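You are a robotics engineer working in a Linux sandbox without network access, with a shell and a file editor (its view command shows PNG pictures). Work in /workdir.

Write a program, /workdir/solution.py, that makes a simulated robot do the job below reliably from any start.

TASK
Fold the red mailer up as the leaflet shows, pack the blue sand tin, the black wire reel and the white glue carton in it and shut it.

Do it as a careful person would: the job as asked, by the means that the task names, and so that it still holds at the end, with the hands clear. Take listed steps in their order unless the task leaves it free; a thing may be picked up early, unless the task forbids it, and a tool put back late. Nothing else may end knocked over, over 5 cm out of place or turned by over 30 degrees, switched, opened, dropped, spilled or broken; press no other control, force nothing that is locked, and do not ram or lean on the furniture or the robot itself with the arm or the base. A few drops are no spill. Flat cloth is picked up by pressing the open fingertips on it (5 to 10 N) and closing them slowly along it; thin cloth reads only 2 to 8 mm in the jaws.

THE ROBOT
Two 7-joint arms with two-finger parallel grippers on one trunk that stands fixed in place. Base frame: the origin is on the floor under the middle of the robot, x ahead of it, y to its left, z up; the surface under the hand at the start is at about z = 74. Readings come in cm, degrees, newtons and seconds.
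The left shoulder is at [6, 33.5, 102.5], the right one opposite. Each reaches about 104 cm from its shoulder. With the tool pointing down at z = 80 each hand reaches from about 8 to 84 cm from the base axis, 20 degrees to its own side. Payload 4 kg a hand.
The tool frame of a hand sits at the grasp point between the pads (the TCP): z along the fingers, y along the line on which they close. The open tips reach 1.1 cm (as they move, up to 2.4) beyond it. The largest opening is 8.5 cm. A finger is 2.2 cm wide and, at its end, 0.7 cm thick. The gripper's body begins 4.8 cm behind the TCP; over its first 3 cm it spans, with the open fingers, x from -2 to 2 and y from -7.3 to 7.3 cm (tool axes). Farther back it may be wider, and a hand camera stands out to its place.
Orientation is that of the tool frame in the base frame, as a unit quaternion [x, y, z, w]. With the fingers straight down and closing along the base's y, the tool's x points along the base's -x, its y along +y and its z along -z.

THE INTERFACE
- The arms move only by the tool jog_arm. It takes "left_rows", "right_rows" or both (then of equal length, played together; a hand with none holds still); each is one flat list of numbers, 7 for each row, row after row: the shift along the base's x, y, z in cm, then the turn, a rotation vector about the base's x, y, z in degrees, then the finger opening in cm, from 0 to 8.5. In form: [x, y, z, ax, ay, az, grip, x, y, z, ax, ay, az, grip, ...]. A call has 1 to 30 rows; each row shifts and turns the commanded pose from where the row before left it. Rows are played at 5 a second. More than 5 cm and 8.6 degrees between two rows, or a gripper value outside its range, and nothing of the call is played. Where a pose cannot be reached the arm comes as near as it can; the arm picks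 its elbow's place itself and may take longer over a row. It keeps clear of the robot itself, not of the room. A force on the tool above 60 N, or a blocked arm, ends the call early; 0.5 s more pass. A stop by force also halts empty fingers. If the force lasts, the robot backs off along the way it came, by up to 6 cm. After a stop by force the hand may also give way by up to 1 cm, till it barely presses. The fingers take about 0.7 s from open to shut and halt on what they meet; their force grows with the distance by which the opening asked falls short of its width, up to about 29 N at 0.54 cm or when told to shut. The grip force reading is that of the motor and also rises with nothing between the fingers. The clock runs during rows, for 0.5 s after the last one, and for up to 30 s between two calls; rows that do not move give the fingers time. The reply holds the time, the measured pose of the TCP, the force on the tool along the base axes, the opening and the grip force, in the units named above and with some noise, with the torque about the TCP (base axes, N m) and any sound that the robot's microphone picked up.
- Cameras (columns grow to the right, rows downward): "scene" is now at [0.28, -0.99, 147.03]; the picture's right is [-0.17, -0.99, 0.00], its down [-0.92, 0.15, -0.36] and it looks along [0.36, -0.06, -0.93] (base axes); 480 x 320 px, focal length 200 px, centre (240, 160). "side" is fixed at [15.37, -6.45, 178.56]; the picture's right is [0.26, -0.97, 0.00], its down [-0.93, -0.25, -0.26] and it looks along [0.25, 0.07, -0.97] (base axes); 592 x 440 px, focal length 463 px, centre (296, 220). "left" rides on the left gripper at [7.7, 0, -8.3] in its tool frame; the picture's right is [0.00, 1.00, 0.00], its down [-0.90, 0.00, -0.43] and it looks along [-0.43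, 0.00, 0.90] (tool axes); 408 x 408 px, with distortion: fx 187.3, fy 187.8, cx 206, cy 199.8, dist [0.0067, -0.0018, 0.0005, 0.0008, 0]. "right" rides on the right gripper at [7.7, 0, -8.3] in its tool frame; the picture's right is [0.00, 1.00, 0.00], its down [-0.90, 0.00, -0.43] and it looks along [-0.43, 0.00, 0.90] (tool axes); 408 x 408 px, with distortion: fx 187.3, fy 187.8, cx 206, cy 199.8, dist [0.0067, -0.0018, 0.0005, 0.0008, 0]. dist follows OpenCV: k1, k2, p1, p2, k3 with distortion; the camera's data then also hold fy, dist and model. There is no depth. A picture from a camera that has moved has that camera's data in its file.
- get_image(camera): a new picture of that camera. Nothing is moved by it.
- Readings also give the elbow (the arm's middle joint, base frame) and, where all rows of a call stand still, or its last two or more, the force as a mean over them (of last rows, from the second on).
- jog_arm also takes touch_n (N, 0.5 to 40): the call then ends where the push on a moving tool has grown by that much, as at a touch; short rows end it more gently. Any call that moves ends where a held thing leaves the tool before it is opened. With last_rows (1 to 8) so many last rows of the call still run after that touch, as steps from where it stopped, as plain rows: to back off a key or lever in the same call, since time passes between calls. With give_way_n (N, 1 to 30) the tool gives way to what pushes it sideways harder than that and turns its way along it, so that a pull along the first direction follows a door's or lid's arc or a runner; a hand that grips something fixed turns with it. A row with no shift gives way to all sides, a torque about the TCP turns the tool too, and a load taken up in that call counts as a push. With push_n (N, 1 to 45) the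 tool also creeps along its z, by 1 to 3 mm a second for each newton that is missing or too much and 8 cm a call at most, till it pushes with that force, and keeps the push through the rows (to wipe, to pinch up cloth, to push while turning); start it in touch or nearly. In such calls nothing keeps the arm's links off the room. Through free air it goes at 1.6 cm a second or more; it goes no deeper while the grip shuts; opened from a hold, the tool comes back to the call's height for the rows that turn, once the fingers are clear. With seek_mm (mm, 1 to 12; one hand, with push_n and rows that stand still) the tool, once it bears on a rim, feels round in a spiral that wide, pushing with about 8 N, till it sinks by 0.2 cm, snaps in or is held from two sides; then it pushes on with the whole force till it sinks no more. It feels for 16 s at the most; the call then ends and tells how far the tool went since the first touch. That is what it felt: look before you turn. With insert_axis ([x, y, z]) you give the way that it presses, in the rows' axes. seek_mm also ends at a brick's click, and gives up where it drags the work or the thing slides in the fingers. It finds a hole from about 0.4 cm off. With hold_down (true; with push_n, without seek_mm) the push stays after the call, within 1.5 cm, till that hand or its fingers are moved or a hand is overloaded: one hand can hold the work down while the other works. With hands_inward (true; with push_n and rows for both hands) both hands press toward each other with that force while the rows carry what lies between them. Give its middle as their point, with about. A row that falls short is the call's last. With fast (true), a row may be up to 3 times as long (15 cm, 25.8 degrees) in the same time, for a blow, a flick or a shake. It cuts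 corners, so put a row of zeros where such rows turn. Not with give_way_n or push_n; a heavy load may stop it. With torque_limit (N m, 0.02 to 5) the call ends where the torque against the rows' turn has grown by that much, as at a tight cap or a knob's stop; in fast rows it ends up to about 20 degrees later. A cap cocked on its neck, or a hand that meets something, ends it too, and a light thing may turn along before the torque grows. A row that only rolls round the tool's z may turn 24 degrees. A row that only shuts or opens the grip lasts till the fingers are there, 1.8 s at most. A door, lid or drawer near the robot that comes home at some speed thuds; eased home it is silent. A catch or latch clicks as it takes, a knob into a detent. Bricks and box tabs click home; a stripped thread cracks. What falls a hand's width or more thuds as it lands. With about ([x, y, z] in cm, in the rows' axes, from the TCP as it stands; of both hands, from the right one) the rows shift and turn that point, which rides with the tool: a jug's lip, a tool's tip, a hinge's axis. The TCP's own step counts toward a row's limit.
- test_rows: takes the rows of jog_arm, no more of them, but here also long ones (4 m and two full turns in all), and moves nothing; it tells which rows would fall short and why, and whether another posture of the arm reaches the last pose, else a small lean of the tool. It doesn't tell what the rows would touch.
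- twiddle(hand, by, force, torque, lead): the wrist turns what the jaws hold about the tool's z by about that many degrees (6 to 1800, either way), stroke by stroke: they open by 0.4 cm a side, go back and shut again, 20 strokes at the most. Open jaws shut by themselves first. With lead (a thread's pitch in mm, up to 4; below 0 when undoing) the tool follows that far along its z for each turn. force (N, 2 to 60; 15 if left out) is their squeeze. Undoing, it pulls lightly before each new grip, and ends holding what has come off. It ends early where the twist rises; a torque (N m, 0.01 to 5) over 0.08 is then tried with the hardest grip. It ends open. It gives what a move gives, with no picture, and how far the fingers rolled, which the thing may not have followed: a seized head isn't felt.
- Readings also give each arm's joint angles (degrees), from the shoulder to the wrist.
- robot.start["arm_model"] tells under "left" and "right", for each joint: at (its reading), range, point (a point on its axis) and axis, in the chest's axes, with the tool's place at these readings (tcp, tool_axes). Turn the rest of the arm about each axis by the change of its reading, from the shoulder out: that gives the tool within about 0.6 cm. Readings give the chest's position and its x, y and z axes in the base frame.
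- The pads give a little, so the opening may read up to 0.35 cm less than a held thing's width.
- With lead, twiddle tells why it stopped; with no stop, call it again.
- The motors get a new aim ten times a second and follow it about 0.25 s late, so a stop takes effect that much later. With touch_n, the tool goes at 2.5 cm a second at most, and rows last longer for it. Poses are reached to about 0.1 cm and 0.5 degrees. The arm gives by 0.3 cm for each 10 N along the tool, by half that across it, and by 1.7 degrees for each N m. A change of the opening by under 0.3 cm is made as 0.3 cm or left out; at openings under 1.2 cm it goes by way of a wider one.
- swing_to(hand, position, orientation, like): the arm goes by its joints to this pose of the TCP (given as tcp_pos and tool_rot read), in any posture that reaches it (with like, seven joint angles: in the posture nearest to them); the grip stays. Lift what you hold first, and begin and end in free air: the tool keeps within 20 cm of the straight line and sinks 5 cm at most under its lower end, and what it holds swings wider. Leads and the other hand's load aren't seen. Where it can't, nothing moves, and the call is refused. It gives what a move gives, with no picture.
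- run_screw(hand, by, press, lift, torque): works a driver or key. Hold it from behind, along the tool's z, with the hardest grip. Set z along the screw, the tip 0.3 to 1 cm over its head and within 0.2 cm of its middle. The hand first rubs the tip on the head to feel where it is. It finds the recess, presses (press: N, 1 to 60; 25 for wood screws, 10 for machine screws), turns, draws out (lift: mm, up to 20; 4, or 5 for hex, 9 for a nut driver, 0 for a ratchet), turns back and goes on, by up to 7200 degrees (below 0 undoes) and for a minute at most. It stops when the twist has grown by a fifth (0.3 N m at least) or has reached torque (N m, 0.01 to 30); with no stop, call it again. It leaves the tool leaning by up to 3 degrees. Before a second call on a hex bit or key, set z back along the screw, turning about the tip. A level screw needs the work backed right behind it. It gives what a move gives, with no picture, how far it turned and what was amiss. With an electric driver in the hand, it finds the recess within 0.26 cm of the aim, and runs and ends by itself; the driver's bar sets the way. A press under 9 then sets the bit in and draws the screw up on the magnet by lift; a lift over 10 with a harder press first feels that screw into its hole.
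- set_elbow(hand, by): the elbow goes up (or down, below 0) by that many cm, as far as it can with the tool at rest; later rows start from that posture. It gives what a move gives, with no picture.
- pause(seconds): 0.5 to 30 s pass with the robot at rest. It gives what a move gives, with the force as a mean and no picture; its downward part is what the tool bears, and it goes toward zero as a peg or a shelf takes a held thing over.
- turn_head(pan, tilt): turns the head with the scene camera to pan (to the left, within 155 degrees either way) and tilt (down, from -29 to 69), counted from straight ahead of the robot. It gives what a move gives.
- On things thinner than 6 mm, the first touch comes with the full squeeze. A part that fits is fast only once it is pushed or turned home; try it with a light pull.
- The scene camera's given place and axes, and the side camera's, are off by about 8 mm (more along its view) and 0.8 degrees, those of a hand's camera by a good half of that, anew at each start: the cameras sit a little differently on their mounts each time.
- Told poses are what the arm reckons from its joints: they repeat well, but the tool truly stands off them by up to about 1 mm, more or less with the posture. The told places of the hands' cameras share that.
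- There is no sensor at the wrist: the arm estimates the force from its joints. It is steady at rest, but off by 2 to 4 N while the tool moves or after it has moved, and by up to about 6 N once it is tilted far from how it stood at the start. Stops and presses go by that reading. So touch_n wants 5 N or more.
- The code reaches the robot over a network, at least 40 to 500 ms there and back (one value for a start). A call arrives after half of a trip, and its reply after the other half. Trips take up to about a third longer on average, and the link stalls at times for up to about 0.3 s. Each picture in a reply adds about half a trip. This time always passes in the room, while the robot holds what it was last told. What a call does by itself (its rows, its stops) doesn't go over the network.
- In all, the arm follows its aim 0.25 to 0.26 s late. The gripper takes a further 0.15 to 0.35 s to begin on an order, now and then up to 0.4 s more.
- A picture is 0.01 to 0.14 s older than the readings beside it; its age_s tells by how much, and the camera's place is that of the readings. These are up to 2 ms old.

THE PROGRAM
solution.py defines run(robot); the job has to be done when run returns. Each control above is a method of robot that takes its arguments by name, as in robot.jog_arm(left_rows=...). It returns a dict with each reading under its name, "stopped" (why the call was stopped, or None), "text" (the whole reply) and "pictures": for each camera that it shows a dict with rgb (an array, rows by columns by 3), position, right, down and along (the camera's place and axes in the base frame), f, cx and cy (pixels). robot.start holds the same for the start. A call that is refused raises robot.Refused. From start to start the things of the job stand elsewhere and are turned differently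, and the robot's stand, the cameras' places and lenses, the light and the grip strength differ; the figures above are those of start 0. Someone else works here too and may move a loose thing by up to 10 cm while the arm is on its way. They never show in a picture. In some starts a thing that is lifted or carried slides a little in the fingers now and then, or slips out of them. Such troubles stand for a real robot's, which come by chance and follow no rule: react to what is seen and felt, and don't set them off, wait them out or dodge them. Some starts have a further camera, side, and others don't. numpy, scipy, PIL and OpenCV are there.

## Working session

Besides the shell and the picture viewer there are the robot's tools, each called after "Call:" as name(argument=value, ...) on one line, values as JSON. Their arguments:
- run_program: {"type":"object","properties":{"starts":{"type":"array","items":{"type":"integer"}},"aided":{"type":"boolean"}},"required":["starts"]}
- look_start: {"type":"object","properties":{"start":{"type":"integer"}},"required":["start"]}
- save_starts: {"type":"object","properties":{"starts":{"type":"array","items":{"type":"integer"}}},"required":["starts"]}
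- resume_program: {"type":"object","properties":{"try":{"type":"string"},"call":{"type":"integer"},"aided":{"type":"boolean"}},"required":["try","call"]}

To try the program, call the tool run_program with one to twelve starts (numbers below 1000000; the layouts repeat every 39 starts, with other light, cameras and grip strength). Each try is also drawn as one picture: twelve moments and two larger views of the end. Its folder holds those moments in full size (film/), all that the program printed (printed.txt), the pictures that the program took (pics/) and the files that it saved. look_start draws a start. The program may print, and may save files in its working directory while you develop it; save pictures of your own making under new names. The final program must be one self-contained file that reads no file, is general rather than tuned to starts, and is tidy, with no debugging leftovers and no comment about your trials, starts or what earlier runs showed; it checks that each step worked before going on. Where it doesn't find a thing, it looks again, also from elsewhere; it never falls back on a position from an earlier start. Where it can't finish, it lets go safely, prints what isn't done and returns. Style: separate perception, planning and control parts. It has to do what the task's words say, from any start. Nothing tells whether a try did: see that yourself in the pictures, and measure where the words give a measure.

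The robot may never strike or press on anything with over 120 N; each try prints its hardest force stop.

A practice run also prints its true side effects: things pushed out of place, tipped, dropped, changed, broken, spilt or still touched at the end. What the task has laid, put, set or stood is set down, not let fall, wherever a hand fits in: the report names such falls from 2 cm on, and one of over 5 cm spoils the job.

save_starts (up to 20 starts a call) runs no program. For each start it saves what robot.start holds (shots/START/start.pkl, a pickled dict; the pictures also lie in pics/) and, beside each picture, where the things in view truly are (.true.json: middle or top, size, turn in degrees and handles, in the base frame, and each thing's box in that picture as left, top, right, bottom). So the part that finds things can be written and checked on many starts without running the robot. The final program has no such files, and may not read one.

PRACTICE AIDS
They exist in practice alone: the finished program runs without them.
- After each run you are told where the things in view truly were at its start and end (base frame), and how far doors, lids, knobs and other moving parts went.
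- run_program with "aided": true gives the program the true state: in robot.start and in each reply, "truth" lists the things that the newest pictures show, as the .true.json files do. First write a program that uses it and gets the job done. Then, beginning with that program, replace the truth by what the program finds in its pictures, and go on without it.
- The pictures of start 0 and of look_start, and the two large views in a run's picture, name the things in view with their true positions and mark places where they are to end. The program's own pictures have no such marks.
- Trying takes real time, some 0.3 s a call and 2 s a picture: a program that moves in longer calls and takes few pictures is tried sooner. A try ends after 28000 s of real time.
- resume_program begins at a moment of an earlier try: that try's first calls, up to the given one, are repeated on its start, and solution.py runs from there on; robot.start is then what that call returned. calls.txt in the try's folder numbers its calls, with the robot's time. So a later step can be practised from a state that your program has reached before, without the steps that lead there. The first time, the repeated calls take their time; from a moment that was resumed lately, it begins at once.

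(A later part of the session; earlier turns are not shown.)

```bash
cd /workdir; cat src/e_job.py; cat src/z_dev.py
```

```text
# ======================================================================================
# The job
# ======================================================================================

LOOKOUTS = ((0, 35), (-70, 25), (50, 45))       # the hands' turn and outward lean, the usual pair first
LEAST_SCORE = 0.42                              # of an item that is taken as found
SIDE_FACING = OTHER                             # the mailer's side next to each hand once it is turned round


class Job:
    """The steps of the job. Each is checked by sight, and repeated where it hasn't worked."""

    def __init__(self, robot):
        self.robot, self.arms = robot, Arms(robot)
        self.mailer = {'x': 45.0, 'y': 10.0, 'heading': 0.0, **dict.fromkeys(FOLDS, 0.0)}
        self.room, self.views, self.grip_height = None, [], LOW_GRIP

    def steps(self):
        return [('find the mailer', self.survey),
                ('fold the front wall up', self.front_wall),
                ('fold the back wall up', self.back_wall),
                *((f'fold the ears in with the {hand} hand', partial(self.ears, hand)) for hand in ('right', 'left')),
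                *((f'roll a side wall with the {hand} hand', partial(self.side_wall, hand)) for hand in HANDS),
                *((f'pack the {name}', partial(self.pack, name)) for name in GOODS),
                ('fold the tuck flap', self.tuck_flap),
                *((f'fold a wing with the {hand} hand', partial(self.wing, hand)) for hand in HANDS),
                ('shut the lid', self.lid)]

    # ------------------------------------------------------------ looking

    def look_from(self, turn, outward):
        self.arms.park(*(lookout(self.mailer, hand, turn, outward) for hand in HANDS))
        return [self.arms.view(hand) for hand in HANDS]

    def survey(self):
        """Finds the flat blank, calibrates the cameras on it, and sees how much room there is."""
        first = [View(camera, self.robot.start['pictures'][camera]) for camera in ('scene', *HANDS)]
        self.mailer = search_mailer(first, self.mailer)
        for hand in HANDS:
            self.arms.swing(lookout(self.mailer, hand, *LOOKOUTS[-1]))
        for _ in range(3):
            views = [view for place in LOOKOUTS[::-1] for view in self.look_from(*place)] + [self.arms.view('scene')]
            self.mailer = search_mailer(views[-3:], self.mailer)
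            mailer, share = calibrate(views, self.mailer)
            if share > 0.8:
                self.mailer, self.room = mailer, find_room(first + views, mailer)
                return
        raise Trouble('no flat blank is seen')

    def inspect(self, worked=()):
        """Sees where the mailer stands and how far the folds worked on went, from elsewhere if need be."""
        for place in LOOKOUTS:
            self.views = self.look_from(*place)
            mailer, share = track_mailer(self.views, self.mailer, worked)
            if share > 0.6:
                self.mailer = mailer
                return
        raise Trouble('the mailer is not seen as it should be')

    def stands_at(self, place, mailer, distance, angle):
        return (np.hypot(mailer['x'] - place['x'], mailer['y'] - place['y']) < distance
                and abs(wrapped(mailer['heading'] - place['heading'])) < angle)

    # ------------------------------------------------------------ trying

    def achieve(self, act, usual, done, place=None, tries=3):
        """Acts, with the mailer at a place, and inspects until done() holds; usual is what the action makes of it."""
        for attempt in range(tries):
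            if done():
                return
            if place:
                self.bring_to(place)
            try:
                act(attempt)
                self.mailer.update(usual)
            except Trouble as trouble:
                print(f'Backing off: {trouble}')
                self.arms.recover(trouble)
            self.inspect([name for name in usual if name in FOLDS])
        if not done():
            raise Trouble(f'it did not work in {tries} tries')

    def fold(self, act, usual, least, place=None, tries=3):
        """Acts until the folds named in least have gone at least so far."""
        self.achieve(act, usual, lambda: all(self.mailer[name] >= least[name] for name in least), place, tries)

    def with_either_hand(self, plan, *arguments):
        self.arms.play(easier(lambda hand: plan(self.mailer, hand, *arguments)))

    def with_hold(self, hand, plan):
        """One hand follows the plan while the other holds the front wall."""
        self.arms.play(take_hold(self.mailer, OTHER[hand], self.grip_height))
        seen, _ = track_mailer([self.arms.view(hand)], self.mailer, ())
        if not self.stands_at(self.mailer, seen, 0.7, 4):
            raise Trouble('the mailer is not where the hand holds')
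        self.arms.play(plan(self.mailer, hand))
        self.arms.play(let_go(self.mailer, OTHER[hand], self.grip_height))

    def bring_to(self, place):
        self.achieve(lambda _: self.with_either_hand(carry, place, self.room, self.grip_height),
                     {**place, 'front wall': 88}, lambda: self.stands_at(place, self.mailer, 2.5, 7), tries=5)

    # ------------------------------------------------------------ folding

    def front_wall(self):
        self.fold(lambda attempt: self.with_either_hand(lift_front_wall, min(1.7 + 0.25 * attempt, 2.6)),
                  {'front wall': 24}, {'front wall': 14}, tries=7)
        self.fold(lambda _: self.with_either_hand(fold_front_wall),
                  {'front wall': 95, 'left front ear': -44, 'right front ear': -44}, {'front wall': 84})

    def back_wall(self):
        place = work_place(self.room, 0)
        self.fold(lambda _: self.with_either_hand(crease_back_wall),
                  {'base': 0, 'back wall': 29, 'front wall': 85}, {'back wall': 20}, place, tries=5)
        self.fold(lambda _: self.arms.play(raise_back_wall(self.mailer, 'left')),
                  {'base': 0, 'back wall': 48}, {'back wall': 40}, place)
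        self.fold(lambda _: self.arms.play(fold_back_wall(self.mailer, 'left')),
                  {'back wall': 98, 'front wall': 80, 'left back ear': -42, 'right back ear': -42},
                  {'back wall': 87}, place, tries=4)

    def ears(self, hand):
        ears = [f'{SIDE_FACING[hand]} {end} ear' for end in ('front', 'back')]
        self.fold(lambda _: self.with_hold(hand, fold_ears), {'back wall': 88, **dict.fromkeys(ears, 86)},
                  dict.fromkeys(ears, 60), work_place(self.room, 180))

    def side_wall(self, hand):
        side, clicks = SIDE_FACING[hand], self.arms.clicks

        def stands():
            return self.mailer[f'{side} outer wall'] > 80

        def roll(attempt):
            self.with_hold(hand, partial(seat_side_wall, x=2.5 * (-1) ** attempt) if stands() else roll_side_wall)

        self.achieve(roll, {f'{side} {name}': 90 for name in ('outer wall', 'wall top', 'inner wall')},
                     lambda: stands() and self.arms.clicks >= clicks + 2, work_place(self.room, 180), tries=4)

    def tuck_flap(self):
        self.fold(lambda _: self.with_hold('left', fold_tuck_flap), {'tuck flap': 55}, {'tuck flap': 40},
                  work_place(self.room, 180))

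    def wing(self, hand):
        wing = f'{SIDE_FACING[hand]} lid wing'
        self.fold(lambda _: self.with_hold(hand, fold_wing), {wing: 91}, {wing: 80}, work_place(self.room, 180))

    def lid(self):
        flaps = ('tuck flap', 'left lid wing', 'right lid wing')
        self.fold(lambda _: self.arms.play(shut_lid(self.mailer)), {'lid': 91, **dict.fromkeys(flaps, 89)},
                  {'lid': 85, **dict.fromkeys(flaps, 75)}, shutting_place(self.room))

    # ------------------------------------------------------------ packing

    def views_from(self, poses):
        views = []
        for pose in poses:
            self.arms.park(pose)
            views.append(self.arms.view(pose.hand))
        return views

    def find_goods(self, name):
        """Looks from one place after another till the item shows; tells also where its neighbours are."""
        for spot in search_spots(self.mailer, self.room):
            views = self.views_from(lookout(spot, 'right', outward=lean, distance=27) for lean in (-20, 0))
            region = (self.room.near - 1, self.room.far), (spot['y'] - 26, spot['y'] + 22)
            finds = {item: find_item(views, self.mailer, item, *region, 0.2) for item in GOODS}
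            finds = {item: found for item, found in finds.items() if found.score > LEAST_SCORE}
            if name in finds:
                yield finds.pop(name), [found.place for found in finds.values()]

    def hover_over(self, name):
        """Brings the open hand over an item and sees it from there; returns its place and the hand's turn."""
        for found, neighbours in self.find_goods(name):
            for _ in range(3):
                views = self.views_from(hover_poses(name, found, grasp_turn(name, found, neighbours)))
                x, y, _ = found.place
                found = find_item(views, self.mailer, name, (x - 12, x + 12), (y - 12, y + 12), 0.1)
                if found.score < LEAST_SCORE:
                    break
                if np.hypot(*(found.place[:2] - (x, y))) < 1.5:
                    return found, grasp_turn(name, found, neighbours)
        raise Trouble(f'the {name} is not found')

    def transfer(self, name):
        """Takes an item into its berth, and lets go on the floor or at a touch just short of it."""
        found, turn = self.hover_over(name)
        self.arms.play(pick_up(name, found, turn))
        self.arms.play([Move(way_in(self.mailer, name, self.arms.aims['right'].grip), step=3, laden=True)])
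        if abs(self.arms.opening('right') - GOODS[name].length + 0.08) > 0.3:
            raise Slipped(f'the {name} is not in the hand')
        berth = berth_pose(self.mailer, name, 0, self.arms.aims['right'].grip)
        try:
            self.arms.play(lower(berth))
        except Touched:
            if self.arms.aims['right'].place[2] > berth.place[2] + 1.7:
                raise
        self.arms.play(release(self.mailer, name, self.arms.aims['right']))

    def is_packed(self, name):
        x, y, _ = berth_place(self.mailer, name)
        return find_item(self.views, self.mailer, name, (x - 2, x + 2), (y - 2, y + 2), 0.15).score > LEAST_SCORE / 2

    def pack(self, name):
        self.grip_height = HIGH_GRIP
        self.achieve(lambda _: self.transfer(name), {}, lambda: self.is_packed(name), packing_place(self.room), tries=6)


def run(robot):
    job = Job(robot)
    steps = job.steps()
    for number, (_, step) in enumerate(steps):
        try:
            step()
        except Trouble as trouble:
            print(f'Stopped: {trouble}. Not done: ' + '; '.join(what for what, _ in steps[number:]))
            with suppress(Trouble):
                job.arms.back_off()
            return
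    print('The mailer is folded, packed and shut.')

# ---------------- dev hooks (not part of the final program)
import time as _time, builtins as _b
_LOG=[None]
def print(*a,loud=False):
    if LOCAL[0]: return _b.print(*a)
    if _LOG[0] is None: _LOG[0]=open('log.txt','w')
    _b.print(*a,file=_LOG[0],flush=True)
    if loud or str(a[0]).startswith(('STOP','DONE','Back')): _b.print(*a)
TRUTH={}; SEEN=set(); LOCAL=[False]; T0=_time.time()
def _ab(n): return ''.join(w[0] for w in n.split()) if n!='lid' else n
def _note(reply):
    SEEN.clear()
    for t in reply.get('truth',[]): n=t['name'].replace('red mailer ',''); TRUTH[n]=t; SEEN.add(n)
def _true(m):
    t=TRUTH['red mailer']; return {**m,'x':t['centre'][0],'y':t['centre'][1],'heading':m['heading']+wrapped(t['yaw']+90-m['heading']),**{n:TRUTH[n]['now'] for n in FOLDS if n in TRUTH and 'now' in TRUTH[n]},**({'base':0} if LOCAL[0] else {})}
_call=Arms.call
def call(self,control,**kw):
    r=_call(self,control,**kw); _note(r)
    ex=[l for l in r['text'].split('\n') if l.startswith(('heard','touch:','WARN'))]
    if control=='set_elbow': print(f"   elbow {kw['hand']} t={r['t']:.0f}",np.round(r[kw['hand']+'_elbow']).astype(int),np.round(r[kw['hand']+'_joint angles']).astype(int))
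    if control=='jog_arm' and 'out of reach' in r['text']: ex+=[l[:260] for l in r['text'].split('\n') if 'out of reach' in l]
    if control=='swing_to': ex.append('swing '+kw['hand'])
    if r['stopped']: ex.append('STOP '+r['stopped'][:70])
    if ex: print(f"   t={r['t']:.0f}",*ex)
    return r
Arms.call=call
_track=track_mailer; _last={}
def track_mailer(views,mailer,worked):
    t0=_time.time()
    m,share=(_true(mailer),1.0) if LOCAL[0] else _track(views,mailer,worked)
    out=f" see{len(views)} t={JOB[0].arms.readings['t']:.0f} ({m['x']:.1f},{m['y']:.1f},{m['heading']:.0f}) q={share:.2f}"
    if 'red mailer' in TRUTH:
        t=_true(m); out+='' if LOCAL[0] else f" err({m['x']-t['x']:.2f},{m['y']-t['y']:.2f},{m['heading']-t['heading']:.1f})"
        out+=' '+' '.join(f"{_ab(n)}={m[n]:.0f}"+('' if LOCAL[0] else f"/{t[n]:.0f}") for n in FOLDS if n in worked or abs(m[n]-_last.get(n,0))>4 or(n in SEEN and abs(m[n]-t[n])>6))
    else: out+=' '+' '.join(f"{_ab(n)}={m[n]:.0f}" for n in FOLDS if n in worked or abs(m[n]-_last.get(n,0))>4)
    _last.update(m)
    if len(views)>1 or not LOCAL[0]: print(out)
    if not LOCAL[0]: _dump('track',views,mailer,worked,m)
    return m,share
_N=[0]
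def _dump(kind,views,*rest):
    import pickle
    _N[0]+=1; pickle.dump(([v.raw for v in views],rest,dict(TRUTH),set(SEEN)),open(f'{_N[0]:03d}_{kind}.pkl','wb'))
_vinit=View.__init__
def vinit(self,camera,picture): _vinit(self,camera,picture); self.raw=(camera,picture)
View.__init__=vinit
_find=find_item
def find_item(views,mounts,name,xr,yr,cell):
    t=TRUTH.get(name)
    if LOCAL[0]:
        c=np.array(t['centre'])-GOODS[name].height/2*Z
        return Found(c,t['yaw'],float(xr[0]<c[0]<xr[1] and yr[0]<c[1]<yr[1]))
    f=_find(views,mounts,name,xr,yr,cell); _dump('item',views,mounts,name,xr,yr,cell)
    e=f"err{np.round(f.place+GOODS[name].height/2*Z-t['centre'],2)}"+('' if GOODS[name].round else f" {wrapped(2*(f.heading-t['yaw']))/2:.0f}") if t and name in SEEN else ''
    if f.score>0.15 or cell<0.2: print(f"  {name.split()[-1]} c{cell} {np.round(f.place,1)} s={f.score:.2f} {e}")
    return f
_cal=calibrate
def calibrate(views,mailer):
    m,share=(_true(mailer),1.0) if LOCAL[0] else _cal(views,mailer)
    if not LOCAL[0]:
        _dump('cal',views,mailer)
        print(f" cal q={share:.2f}",*[np.round([m[k] for k in mount_keys(h)],2) for h in HANDS],*([np.round([m[k]-_true(m)[k] for k in PLACE],2)] if TRUTH else []))
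    return m,share
_room=find_room
def find_room(views,mailer):
    r=_room(views[:3] if LOCAL[0] else views,JOB[1] if LOCAL[0] else mailer); print(' room',*np.round(r)); return r
_search=search_mailer
def search_mailer(views,mailer):
    if LOCAL[0] and views[0].camera!='scene': return mailer
    m=_search(views,mailer)
    if LOCAL[0]: JOB.append(_cal(views,m)[0])
    return m
_view=Arms.view
def view(self,camera):
    if LOCAL[0]: v=View.__new__(View); v.camera='none'; return v
    return _view(self,camera)
Arms.view=view
JOB=[]; FIRST,LAST,RESUME=0,99,None
def run(robot):
    LOCAL[0]=type(robot).__name__=='Sim'; _note(robot.start); job=Job(robot); JOB.append(job)
    if RESUME: RESUME(job)
    for number,(what,step) in list(enumerate(job.steps()))[FIRST:LAST+1]:
        print(f"[{number}] {what} t={job.arms.readings['t']:.0f}")
        if not LOCAL[0]: __import__('pickle').dump((job.mailer,job.room and tuple(job.room)),open(f'state{number}.pkl','wb'))
        try: step()
        except Trouble as trouble: print('STOPPED',trouble); job.arms.back_off(); return
    print('DONE',f"t={job.arms.readings['t']:.0f}")
VERBOSE=[0]; NOISE=[0.0]; _seen={}; _rng=np.random.default_rng(0)
def fm(v,n): return '('+','.join(f'{x+0.0:.{n}f}' for x in np.round(v,n)+0.0)+')'
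_play=Arms.play
def play(self,moves):
    for i,mv in enumerate(moves):
        try: _play(self,[mv])
        finally:
          if VERBOSE[0] or not LOCAL[0]:
            m=JOB[0].mailer; F=turn_about(Z,m['heading']); o=np.array([m['x'],m['y'],TABLE]); out=f"    {i} t={self.readings['t']:.0f}"
            for p in mv.paths:
                h=p[0].hand; q=self.pose(h); w=self.opening(h); out+=f" {h[0].upper()}{fm((q.place+q.axes[:,2]*tip_reach(w)-o)@F,1)}F{fm(self.readings[h+'_contact_force']@F,0)}"+(f'g{w:.2f}' if abs(w-p[-1].grip)>0.12 else '')
            if 'red mailer' in TRUTH:
                t=_true(m); b=np.r_[((np.array([t['x'],t['y'],TABLE])-o)@F)[:2],t['heading']-m['heading']]
                if abs(b-_seen.get('b',0)).max()>0.15: out+=' box'+fm(b,1); _seen['b']=b
                for n in FOLDS:
                    if abs(t[n]-_seen.get(n,0))>2.5: out+=f' {_ab(n)}={t[n]:.0f}'; _seen[n]=t[n]
            print(out)
Arms.play=play
_tm=track_mailer
def track_mailer(views,mailer,worked):
    m,q=_tm(views,mailer,worked)
    if LOCAL[0] and NOISE[0]:
        m={**m,'x':m['x']+NOISE[0]*_rng.uniform(-1,1),'y':m['y']+NOISE[0]*_rng.uniform(-1,1),'heading':m['heading']+NOISE[0]*4*_rng.uniform(-1,1)}
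    return m,q
```

```bash
cd /workdir; cat src/c_plan.py
```

```text
# ======================================================================================
# Planning
# ======================================================================================

FINGER_SIDE, FINGER_BACK = 1.1, 0.6     # from the middle of the shut tips to their faces
WRIST = 31.0                            # behind the TCP
SHOULDERS = {hand: np.array([6.0, 33.5 * sign, 102.5]) for hand, sign in HANDS.items()}
EASY_REACH = 28.0, 70.0                 # from shoulder to wrist
UPPER_ARM, FOREARM = 42.0, 31.4
LOW_GRIP, HIGH_GRIP = 2.3, 3.5          # on the front wall of the empty and of the packed mailer
CLEAR = 8.0                             # the height at which the goods pass over the walls

Pose = namedtuple('Pose', 'hand place axes grip')
Berth = namedtuple('Berth', 'x y tilt lean')
BERTHS = {'blue sand tin': Berth(2.3, -3.9, 8, 12),
          'black wire reel': Berth(2.3, 2.7, -2, 12),
          'white glue carton': Berth(-2.7, 0.0, 0, -5)}


class Move:
    """Paths that the hands follow together, waypoint by waypoint, in rows of at most step cm and turn degrees.

    It ends with a wait of so many seconds. With touch, meeting that force is a trouble; with laden, losing
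    what the fingers hold is one. With press, the hand goes no further than where it bears that force.
    """

    def __init__(self, *paths, step=4.0, turn=8.0, wait=0.0, touch=None, laden=False, press=None):
        self.paths = [[path] if isinstance(path, Pose) else path for path in paths]
        self.step, self.turn, self.wait = step, turn, wait
        self.touch, self.laden, self.press = touch, laden, press


def tool_axes(turn, lean):
    """Fingers down, the camera turned away from +x, and the wrist leant toward +x and +y."""
    return turn_about(X, -lean[1]) @ turn_about(Y, lean[0]) @ turn_about(Z, turn) @ turn_about(X, 180)


def tip_reach(grip):
    """How far the fingertips stand beyond the TCP at this opening."""
    return np.sqrt(5.75 ** 2 - (grip / 2 - 0.57) ** 2) - 3.32


def leading_corner(axes, way):
    """From the middle of the shut tips to their corner that leads when they move this way."""
    return axes[:, :2] @ (np.clip(6 * (way @ axes[:, :2]), -1, 1) * (FINGER_SIDE, FINGER_BACK))


class Frame:
    """Makes a hand's poses from places of its fingertips in the mailer's frame.

    Unless told otherwise, the frame is mirrored so that +y is the side of the mailer next to that hand.
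    """

    def __init__(self, mailer, hand, mirror=None):
        self.hand = hand
        self.mirror = mirror or HANDS[hand] * (1 if abs(wrapped(mailer['heading'])) < 90 else -1)
        self.origin = np.array([mailer['x'], mailer['y'], TABLE])
        self.axes = turn_about(Z, mailer['heading'])

    def __call__(self, tip, turn=0, lean=(0, 0), grip=0.0, lead=None, pitch=0):
        """With lead, tip is the place of the corner that leads that way; pitch turns the tool about y."""
        axes = turn_about(Y, pitch) @ tool_axes(turn, lean)
        tip = np.asarray(tip, float) - (0 if lead is None else leading_corner(axes, lead))
        flip = np.diag([1, self.mirror, 1])
        axes = self.axes @ flip @ axes @ flip
        return Pose(self.hand, self.origin + self.axes @ flip @ tip - tip_reach(grip) * axes[:, 2], axes, grip)


def reach_margin(poses):
    """By how much the worst of these poses lies within easy reach, the upper arm short of upright."""
    wrists = np.array([pose.place - WRIST * pose.axes[:, 2] - SHOULDERS[pose.hand] for pose in poses])
    spans, from_above = np.linalg.norm([wrists, wrists - UPPER_ARM * Z], axis=2)
    return min(spans.min() - EASY_REACH[0], EASY_REACH[1] - spans.max(), from_above.min() - FOREARM - 8)


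def easier(plan):
    """Of the plans for the two hands, the one that the arms reach better."""
    return max((list(plan(hand)) for hand in HANDS), key=lambda moves: reach_margin(poses_of(moves)))


def lookout(spot, hand, turn=0, outward=35, distance=30.0):
    """A pose from which the hand's camera sees a spot, leant ahead or back as far as the arm needs it."""
    at = Frame({**spot, 'heading': 0}, hand)
    poses = [at(4 * Z - distance * tool_axes(turn, (ahead, outward))[:, 2], turn, (ahead, outward))
             for ahead in sorted(range(-35, 21, 5), key=abs)]
    return max(poses, key=lambda pose: min(reach_margin([pose]), 0))


def poses_of(moves):
    return [pose for move in moves for path in move.paths for pose in path]


def work_place(room, heading):
    """Where on the table the arms reach the mailer well, and its flaps have room."""
    behind = LID_REACH + 2 if heading == 0 else WIDTH
    ahead = WIDTH + 1 if heading == 270 else DEPTH + 1
    return {'x': max(min(49.0, room.far - behind), room.near + ahead),
            'y': max(room.right + FLAP_REACH + 2.5, 12.0), 'heading': heading}


def within_reach(place, y_limit, poses):
    """The place, moved toward y_limit as far as the arms need it to reach the poses that go with it."""
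    places = [{**place, 'y': y} for y in np.linspace(place['y'], y_limit, 7)]
    return max(places, key=lambda place: min(reach_margin(poses(place)), 0))


def packing_place(room):
    return within_reach(work_place(room, 180), room.right + 16,
                        lambda place: [pose for name in GOODS for pose in way_in(place, name, 0)])


def shutting_place(room):
    return within_reach(work_place(room, 270), 24, lambda place: poses_of(shut_lid(place)))


# ---------------------------------------------------------------- front and back wall

def on_base(at, x, z):
    """The pose that holds the base down, in line with the push on the front wall. Depth gives force."""
    return at((x, 2.5, z), lean=(10, 40), lead=-Z)


def lift_front_wall(mailer, hand, squeeze):
    """Holds the base down, and lifts the front wall by friction on its edge until the crease gives."""
    at, aid = Frame(mailer, hand), Frame(mailer, OTHER[hand])

    def on_edge(angle, depth, lean, height=SKIN - 0.02):
        (c, s), (u, v) = cos_sin(angle), cos_sin(lean)
        x = -DEPTH - (END_WALL - depth) * c - FINGER_SIDE * u + height * v
        z = SKIN + (END_WALL - depth * (angle > 20)) * s - FINGER_SIDE * v - height * u
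        return at((x, -2.5, z), lean=(-lean, 0))

    yield Move([at((-13.3, -2.5, z)) for z in (10, 0.8)], [on_base(aid, 2, z) for z in (10, 0.8)])
    yield Move(at((-13.1, -2.5, 0.1)), on_base(aid, 1.4, -1.8), step=0.6)
    yield Move([on_edge(0, 0, 0), on_edge(0, squeeze, 1.5 * squeeze)],
               [on_base(aid, 1.4, -1.8), on_base(aid, 1.4 - 0.3 * squeeze, -1.8)], step=0.4)
    yield Move([on_edge(angle, depth, lean) for angle, depth, lean in (
        (2, squeeze, 7), (4, squeeze, 12), (6, squeeze, 16), (9, squeeze, 18), (13, squeeze, 18), (18, squeeze, 18),
        (25, 1.5, 14), (32, 1.2, 10), (40, 1.0, 5), (50, 0.9, 0), (58, 0.8, 0))], wait=1)
    yield Move([at((-13, -2.5, 4.7)), at((-13, -2.5, 5)), at((-12, 5, 14))],
               [on_base(aid, 1.4, z) for z in (-1.8, 0.8, 10)])


def fold_front_wall(mailer, hand):
    """Presses the front wall so far over the base that it springs back to upright."""
    at, aid = Frame(mailer, hand), Frame(mailer, OTHER[hand])

    def on_edge(angle, depth=0.8, drop=1.3):
        c, s = cos_sin(angle)
        return at((-DEPTH - (END_WALL - depth) * c - FINGER_SIDE, 5, END_WALL * s - drop))

    def on_face(angle, depth=0.2):
        c, s = cos_sin(angle)
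        push = np.array([s, 0, c])
        return at((-DEPTH - 4.7 * c, 5, SKIN + 4.7 * s) + (depth - SKIN) * push, lead=push)

    yield Move([at((-13.6, 5, z)) for z in (10, 0.8)], [on_base(aid, 2, z) for z in (10, 0.8)])
    yield Move(at((-13.4, 5, 0.2)), on_base(aid, 1.4, -1.8), step=0.6)
    yield Move([on_edge(12, 0.7, 1.05), *map(on_edge, range(22, 93, 10)), *map(on_face, range(100, 151, 10))])
    yield Move([on_face(160), on_face(165, 1.3)], step=0.4, press=30, wait=6)
    yield Move([*map(on_face, range(150, 89, -10)), at((-9.5, 5, 4.7)), at((-9.5, 7, 13))])
    yield Move([on_base(aid, 1.4, 0.8), on_base(aid, 2, 12)])


def front_wall_middle(mailer):
    """Where open fingers come down to have the front wall between them, however it leans."""
    return -DEPTH - 0.7 * END_WALL * cos_sin(mailer['front wall'])[0]


def crease_back_wall(mailer, hand):
    """Holds the back wall down, and swings the base up by the front wall until the crease gives."""
    at, aid = Frame(mailer, hand), Frame(mailer, OTHER[hand])

    def on_back_wall(y, z):
        return aid((9.8, y, z), lean=(0, 35), lead=-Z)

    def swung(angle):
        (c, s), (u, v) = cos_sin(angle), cos_sin(angle / 4)
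        return at((DEPTH - 2 * DEPTH * c + 2.06 * v, 3, SKIN + 2 * DEPTH * s + 2.06 * u), -90, (angle / 4, 0))

    yield Move(at((front_wall_middle(mailer), 3, 12), -90, grip=5), on_back_wall(12, 14))
    yield Move(at((front_wall_middle(mailer), 3, 3.5), -90, grip=5), touch=15)
    yield Move(swung(0), on_back_wall(9, 6), wait=0.8)
    yield Move([on_back_wall(5, z) for z in (4, 0.8, -0.9)])
    yield Move([swung(angle) for angle in range(10, 71, 10)], wait=3, laden=True)
    yield Move([on_back_wall(5, 1), on_back_wall(18, 8), on_back_wall(22, 16)], laden=True)
    yield Move([swung(angle) for angle in range(60, -1, -10)], laden=True)
    yield Move(at((-DEPTH, 3, 3.5), -90, grip=4), wait=0.4)
    yield Move(at((-DEPTH, 5, 13), -90, grip=4))


def behind_lid(at, angle, radius=12.2, y=11.2, lean=55, turn=-80, depth=0.0):
    """The pose that pushes the lid and back wall, raised by this angle, from behind; at first by a wing."""
    c, s = cos_sin(angle)
    push, lean = np.array([-s, 0, c]), (-8 * (lean > 25), lean)
    depth -= SKIN + leading_corner(tool_axes(turn, lean), push) @ push
    return at((DEPTH + radius * c, y, SKIN + radius * s) + depth * push, turn, lean)


def raise_back_wall(mailer, hand):
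    """Holds the base down, and sweeps the lid up from below a wing."""
    at, aid = Frame(mailer, hand), Frame(mailer, OTHER[hand])

    def beside_wall(z):
        return aid((-2, 7.5, z), 90, (-5, 33), lead=-Z)

    yield Move([at((0, 22, 16), -90, (-8, 30)), at((17, 20, 8), -90, (-8, 55)), at((17.5, 17, 1.8), -90, (-8, 55))],
               [aid((-2, 16, 16), 90, (0, 30)), *map(beside_wall, (10, 0.8, -1.3))])
    yield Move([at((17.5, 10.8, 1.8), -90, (-8, 55)), *(behind_lid(at, angle) for angle in range(20, 109, 8))], wait=2)
    yield Move([*(behind_lid(at, angle) for angle in range(100, 39, -10)), behind_lid(at, 40, y=20)])
    yield Move([behind_lid(at, 45, y=22), at((2, 24, 20), -60, (0, 35))], [beside_wall(3), beside_wall(12)])


def fold_back_wall(mailer, hand):
    """Holds a side flap down, slides down behind the lid, and presses the back wall over the base."""
    at, aid = Frame(mailer, hand), Frame(mailer, OTHER[hand])

    def on_flap(z):
        return aid((-2.5, 14.6, z), 90, (0, 35), 3.6, lead=-Z)

    way = [*(behind_lid(at, angle, turn=np.interp(angle, (70, 120), (-80, 0))) for angle in range(40, 126, 10)),
           behind_lid(at, 128, 8.3, 7.6, 42, 0), behind_lid(at, 132, 5.8, 5.5, 30, 0),
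           *(behind_lid(at, angle, 4.3, 4, 15, 0) for angle in (135, 142, 150))]
    yield Move([at((2, 24, 20), -60, (0, 35)), behind_lid(at, 35, y=21), behind_lid(at, 35)],
               [on_flap(z) for z in (12, 1.2, -1.4)])
    yield Move(way, step=2.5)
    yield Move([behind_lid(at, 158, 4.2, 4, 15, 0), behind_lid(at, 165, 4.2, 4, 15, 0, 1.4)], step=0.4, press=30, wait=8)
    yield Move([*way[:2:-1], at((13, 20, 14), -60, (-8, 45))], step=2.5)
    yield Move(at((2, 24, 20), -40, (0, 30)), on_flap(12))


def carry(mailer, hand, goal, room, height):
    """Takes the mailer by its front wall to a goal; it turns where its flaps are clear of other things."""
    start, end = (np.array([place[key] for key in PLACE], float) for place in (mailer, goal))
    end[2] = start[2] + wrapped(end[2] - start[2] - 45) + 45
    x, y = max(start[0], min(end[0], room.far - FLAP_REACH - 2)), max(start[1], end[1])
    stations = np.array([start, (start[0], y, start[2]), (x, y, start[2]), (x, y, end[2]), end])
    if abs(end[2] - start[2]) < 45:
        stations = stations[[0, 1, 4]]
    turn = min((-90, 90), key=lambda turn: abs(wrapped((start[2] + end[2]) / 2 + turn + 30 * HANDS[hand])))

    def held(place, lift=0.0, grip=0.0, x=-DEPTH):
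        return Frame(dict(zip(PLACE, place)), hand, 1)((x, 0, height + lift), turn, grip=grip)

    sign = HANDS[OTHER[hand]]
    aside = {'x': end[0], 'y': sign * max(sign * start[1], sign * end[1] + 7)}
    wall = front_wall_middle(mailer)
    yield Move([held(start, 11, 4.5, -7), held(start, 5, 4.5, wall)], lookout(aside, OTHER[hand]))
    yield Move(held(start, 1.2, 4.5, wall), touch=15)
    yield Move(held(start, -0.1), wait=0.8)
    yield Move([held(place) for a, b in zip(stations, stations[1:])
                for place in np.linspace(a, b, 2 + int(abs(b[2] - a[2]) / 5))[1:]], step=2, turn=5, laden=True)
    yield Move(held(end, 1.0, 3.5), wait=0.6)
    yield Move([held(end, 5, 3.5), held(end, 11, 3.5, -7)])


# ---------------------------------------------------------------- ears and side walls

def on_front_wall(at, height, lift=0.0, grip=0.0, roll=0, x=-DEPTH):
    """The pose that holds the front wall while the other hand works; open, it comes and goes along itself."""
    return at((x - max(lift - 11, 0) * 0.3, 2 + 0.3 * lift * (grip > 0), height + lift), 90, (0, 18 + roll), grip)


def take_hold(mailer, hand, height):
    at, wall = Frame(mailer, hand), front_wall_middle(mailer)
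    yield Move([on_front_wall(at, height, lift, 4.5, x=wall) for lift in (22, 11, 5)])
    yield Move(on_front_wall(at, height, 1.2, 4.5, x=wall), touch=15)
    yield Move(on_front_wall(at, height), wait=0.8)


def let_go(mailer, hand, height):
    at = Frame(mailer, hand)
    yield Move(on_front_wall(at, height, 1.2, 3.5), wait=0.4)
    yield Move([on_front_wall(at, height, lift, 3.5) for lift in (11, 22)])


def fold_ears(mailer, hand):
    """Sweeps both ears of one side so far in that they spring back to the side wall's line."""
    at = Frame(mailer, hand)
    for end, lean in ((1, (-20, 28)), (-1, (0, 28))):
        def on_ear(angle):
            c, s = cos_sin(angle)
            push = np.array([-end * c, -s, 0])
            touch = (end * (DEPTH - 4.3 * s), EAR_CREASE + 4.3 * c, 1.5) - SKIN * push
            return at(touch - leading_corner(tool_axes(90, lean), push) * (1, 1, 0), 90, lean)

        yield Move([at(tip, 90, lean) for tip in ((0, 20, 11), (end * 11.5, 18, 8), (end * 11.5, 13.4, 1.5))], step=3)
        yield Move([on_ear(angle) for angle in np.linspace(0, 154, 16)], step=1.5, wait=5)
        yield Move([*map(on_ear, range(140, 59, -10)), at((0, 16, 4), 90, lean), at((0, 19, 10), 90, lean)], step=2)
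    yield Move(at((-2, 22, 17), 150, (0, 25)))


def right_back_wall(at):
    """Nudges the back wall upright by a wing; while it leans out, its ears stand in the way of the side walls."""
    def behind_wing(x, y):
        return at((x, y, 12.5), 150, (0, 55), lead=-X)

    yield Move([behind_wing(10, 20), behind_wing(10, 11.5)], step=3)
    yield Move(behind_wing(4.4, 11.5), step=1, wait=1)
    yield Move([behind_wing(7, 11.5), behind_wing(7, 19)], step=2)


def roll_side_wall(mailer, hand):
    """Scoops a side flap up, which the holding hand raises a little, rolls it over the ears and pinches it shut."""
    at, held = Frame(mailer, hand), Frame(mailer, OTHER[hand])

    def middle(y, z, lean=0.0, grip=0.0, x=-0.5):
        return at((x, y, z), 180, (0, lean), grip)

    def corner(y, z, lean, x):
        u, v = cos_sin(lean)
        return middle(y + FINGER_BACK * u, z - FINGER_BACK * v, lean, 0, x)

    def under_flap(angle):
        c, s = cos_sin(angle)
        radius = np.interp(angle, (65, 87), (10.9, 7.9))
        return corner(WIDTH + radius * c + SKIN * s, SKIN + radius * s - SKIN * c,
                      np.interp(angle, (15, 33), (36, 45)), np.interp(angle, (40, 80), (-3.5, -1.5)))

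    def past_wall_top(angle, radius=1.4, lean=45):
        c, s = cos_sin(91 + angle)
        radius += WALL_TOP
        return corner(WIDTH - 0.1 + radius * c + SKIN * s, RIM + radius * s - SKIN * c, lean, -1.5)

    def astride(angle, grip=None, radius=3.4):
        """The inner finger bears on the inner wall, which points this way; the outer one backs the outer wall."""
        c, s = cos_sin(angle)
        lean = min(20, (270 - angle) * 0.35)
        across = np.array(cos_sin(-lean))
        touch = (WIDTH, RIM) + WALL_TOP * np.array(cos_sin(min(angle, 182))) + radius * np.array([c, s])
        touch += SKIN * np.array([s, -c]) + FINGER_BACK * across * (angle < 180 - lean)
        grip = (WIDTH + 0.17 - touch[0]) / across[0] if grip is None else grip
        return middle(*(touch + grip / 2 * across), lean, grip)

    def pinch(y, z, lean=0):
        return middle(y, z, lean, 1.0)._replace(grip=0.0)

    yield from right_back_wall(at)
    yield Move(middle(24, 12, 30, 0, -3.5))
    yield Move(corner(22.5, 2.2, 36, -3.5), on_front_wall(held, LOW_GRIP, 2.5, roll=4), step=2)
    yield Move(corner(20.3, 2.2, 36, -3.5), step=1.5)
    yield Move(on_front_wall(held, LOW_GRIP), step=0.7)
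    yield Move([under_flap(angle) for angle in (17, 25, 33, 41, 49, 57, 65, 72, 78, 83, 87, 90)], step=1.5)
    yield Move([past_wall_top(angle) for angle in range(10, 61, 10)], step=0.3, wait=0.6)
    yield Move([past_wall_top(60, 2.3, 35), astride(148, 0)], step=0.5)
    yield Move([astride(148, 0.6 * i) for i in range(1, 8)], wait=0.4)
    yield Move([*(astride(angle, 4.3) for angle in (160, 170, 180)), *map(astride, (190, 200, 210))], step=0.35, turn=3)
    yield Move([astride(angle, radius=np.interp(angle, (210, 250), (3.4, 4.9))) for angle in range(215, 251, 5)],
               step=0.25, turn=3)
    yield Move(middle(8.6, 1.15, 0, 1.8)._replace(grip=0.0), step=0.3, wait=0.8)
    yield Move([pinch(8.8, 1.3, 4), pinch(9, 1.3), pinch(9, 1.15)], step=0.3, turn=2, wait=0.4)
    yield Move(middle(9, 1.4, 0, 3.2), wait=0.6)
    yield Move(middle(9, 8, 0, 3.2))
    yield from seat_side_wall(mailer, hand, 0.0)


def seat_side_wall(mailer, hand, x):
    """Presses on the top of a rolled side wall, so that its tabs click into their slots."""
    at = Frame(mailer, hand)
    yield Move([at((x, 8.55, z), 180) for z in (10, 7)], step=2.5)
    yield Move(at((x, 8.55, 5.1), 180), step=0.3, wait=0.6)
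    yield Move([at((x, 8.55, 10), 180), at((-2, 20, 18), 170, (0, 20))])


# ---------------------------------------------------------------- the goods

def item_pose(name, bottom, axes, grip):
    """The pose that holds an item with these axes at this place, leant as its berth needs it."""
    lean = BERTHS[name].lean
    tool = axes @ tool_axes(0, (lean, 0))
    tip = bottom + axes @ (-0.75 * np.tan(np.radians(lean)), 0, 1.1)
    return Pose('right', tip - tip_reach(GOODS[name].length) * tool[:, 2], tool, grip)


def berth_place(mailer, name, x=None, y=None):
    """The middle of an item's berth, or of another place in the mailer's frame."""
    berth, at = BERTHS[name], Frame(mailer, 'right')
    return at.origin + at.axes @ (berth.x if x is None else x, berth.y if y is None else y, CARD)


def berth_pose(mailer, name, lift, grip, x=None, y=None):
    """The pose that holds an item over its berth, tilted so that the hand clears the side wall."""
    tilt = BERTHS[name].tilt
    lift += GOODS[name].length / 2 * abs(cos_sin(tilt)[1])
    axes = turn_about(Z, mailer['heading'] + 180) @ turn_about(X, tilt)
    return item_pose(name, berth_place(mailer, name, x, y) + lift * Z, axes, grip)


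def grasp_pose(name, found, turn, lift):
    return item_pose(name, found.place + lift * Z, turn_about(Z, turn), min(GOODS[name].length + 1.8, 8.5))


def grasp_turn(name, found, neighbours):
    """The hand's turn for taking an item: within reach, clear of its neighbours, and not far from straight."""
    def merit(turn):
        pose = grasp_pose(name, found, turn, 4)
        tips = [found.place + sign * (pose.grip / 2 + 0.4) * pose.axes[:, 1] for sign in (-1, 1)]
        gaps = [np.linalg.norm((tip - place)[:2]) for tip in tips for place in neighbours]
        return min([5.0] + gaps) + min(reach_margin([pose]), 0) - abs(turn - 20) / 150

    turns = range(-90, 151, 10) if GOODS[name].round else found.heading + np.array([-90, 90, 270])
    return max((turn for turn in turns if -95 <= turn <= 150), key=merit)


def search_spots(mailer, room):
    """Places to look for the goods from: beside the mailer first, then all round it."""
    x, y = room.near + 18, room.right - 10
    return [{'x': x + dx, 'y': y + dy} for dx, dy in ((0, 0), (8, -6), (-8, -6))] + [
        {'x': mailer['x'] + 8, 'y': mailer['y'] - 5}]


def raised(pose, lift):
    return pose._replace(place=pose.place + lift * Z)


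def hover_poses(name, found, turn):
    """Two poses over an item, so far apart that their pictures tell how high it stands."""
    pose = grasp_pose(name, found, turn, 11)
    return [pose._replace(place=pose.place + shift * pose.axes[:, 1]) for shift in (-5, 5)]


def pick_up(name, found, turn):
    shut = grasp_pose(name, found, turn, 0)._replace(grip=GOODS[name].length - 0.5)
    yield Move(grasp_pose(name, found, turn, 3.5))
    yield Move(grasp_pose(name, found, turn, 0), step=0.6, touch=12)
    yield Move(shut, wait=0.8)
    yield Move(raised(shut, TABLE + CLEAR - found.place[2]), step=2, laden=True)


def way_in(mailer, name, grip):
    """The way of an item in over the side wall, well away from the lid, to above its berth."""
    return [berth_pose(mailer, name, CLEAR, grip, -2.7, 21), berth_pose(mailer, name, CLEAR, grip, -2.7),
            berth_pose(mailer, name, CLEAR, grip)]


def lower(pose):
    """Lowers a held item to where it is to stand, ever more slowly, feeling for what lies below."""
    yield Move([raised(pose, lift) for lift in (4, 3.4, 2.8, 2.2, *np.linspace(1.8, 0, 7))], step=1, touch=10, laden=True)


def release(mailer, name, pose):
    free = pose._replace(grip=GOODS[name].length + 0.6)
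    yield Move(free, wait=0.6)
    yield Move([raised(free, 4), *way_in(mailer, name, free.grip)[::-1]], step=3)


# ---------------------------------------------------------------- the lid

def fold_tuck_flap(mailer, hand):
    """Grips the tuck flap from the side and bends it; the spring that is left will hold the lid shut."""
    at = Frame(mailer, hand)

    def on_flap(angle, y=6.0, grip=0.0):
        c, s = cos_sin(angle)
        return at((DEPTH - 3.2 * s, y, RIM + LID + 3.2 * c), 90, (0, 82), grip, pitch=-angle)

    yield Move([at((3, 22, 22), 120, (0, 45), 5), on_flap(0, 14, 5)])
    yield Move(on_flap(0, 6, 5), step=2)
    yield Move(on_flap(0), wait=0.8)
    yield Move([on_flap(angle) for angle in np.linspace(8, 112, 14)], turn=6)
    yield Move([on_flap(angle) for angle in np.linspace(104, 60, 7)])
    yield Move(on_flap(60, grip=2.5), wait=0.6)
    yield Move([on_flap(60, 16, 2.5), at((6, 21, 20), 100, (0, 55))])


def fold_wing(mailer, hand):
    """Sweeps a wing in and pinches it against the lid, so that it springs back to square."""
    at = Frame(mailer, hand)
    u, v = cos_sin(70)

    def on_wing(angle, out=0.0):
        c, s = cos_sin(angle)
        x = DEPTH - 3.6 * s + SKIN * c + FINGER_BACK * np.clip((100 - angle) / 20, 0, 1)
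        grip = min(4.3, DEPTH + 0.2 - x) if angle > 100 else 4.3
        y = WING_CREASE + 3.6 * c + SKIN * s + out
        return at((x + grip / 2, y + FINGER_SIDE * u, 10.3 - FINGER_SIDE * v), 90, (0, 70), grip)

    yield Move([at((7, 22, 17), 120, (0, 50)), on_wing(-25, 8), on_wing(-25)], step=3)
    yield Move([on_wing(angle) for angle in range(-10, 101, 10)], step=0.7)
    yield Move([on_wing(angle) for angle in np.linspace(107, 158, 8)], step=0.3, wait=4)
    yield Move([*map(on_wing, (148, 138, 128, 118, 108, 100, 80)), on_wing(70, 4)], step=0.7)
    yield Move([on_wing(70, 9), at((0, 23, 18), 140, (0, 40))])


def shut_lid(mailer):
    """One finger on the lid and one on the tuck flap steer both in, while the other hand backs the mailer."""
    at, aid = Frame(mailer, 'left', 1), Frame(mailer, 'right', 1)

    def astride(gape, bend, on_lid, on_flap, slack=0.0, lift=0.0, spread=0.0):
        """The lid gapes and its flap is bent by these angles; the fingers touch them so far from their crease."""
        lid, flap = (np.array([-c, s]) for c, s in (cos_sin(gape), cos_sin(gape - bend)))
        crease = (DEPTH, RIM) + LID * lid
        upper = crease - on_lid * lid + SKIN * np.array([lid[1], -lid[0]])
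        lower = crease + on_flap * flap + SKIN * np.array([flap[1], -flap[0]])
        across = (upper - lower) / np.linalg.norm(upper - lower)
        upper, lower = upper + slack * across, lower - spread * across
        x, z = (upper + lower) / 2
        lean = -np.degrees(np.arctan2(across[1], across[0]))
        return at((x, 0, z + lift), 90, (lean, 0), np.linalg.norm(upper - lower))

    def backing(x, z, lean=55):
        return aid((x, 0, z), 90, (lean, 0), lead=-X)

    stages = np.array([(90, 55, 0.3, 3.9, 1.0, 1.5), (87, 65, 0.8, 3.9, 1.0, 0), (85, 85, 1.5, 3.9, 1.0, 0),
                       (85, 104, 2.5, 3.9, 0.3, 0), (70, 108, 2.8, 3.8, 0, 0), (50, 116, 3.2, 3.6, 0, 0),
                       (33, 124, 3.6, 3.2, 0, 0), (22, 120, 3.6, 2.7, 0, 0), (14, 110, 3.3, 1.9, 0, 0)])
    yield Move([backing(20, 16, 30), backing(12, 5), backing(DEPTH + SKIN, 3)], step=3)
    yield Move([astride(*stages[0, :5], 7), astride(*stages[0])], step=3)
    yield Move([astride(*stage) for a, b in zip(stages, stages[1:]) for stage in np.linspace(a, b, 7)[1:]],
               step=0.8, turn=4, wait=0.4)
    yield Move([astride(*stages[-1], 0.4 * i) for i in range(1, 9)], wait=0.4)
    yield Move([astride(gape, 96 + gape, 3.3, 1.2 + 0.05 * gape, spread=3.2) for gape in (11, 8, 5, 2, 0, -2, -4)],
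               step=0.5, wait=4)
    yield Move([astride(-4, 92, 3.3, 1.0, lift=lift, spread=3.2) for lift in (1, 8)],
               [backing(8, 3.5), backing(20, 16, 30)], step=2)
```

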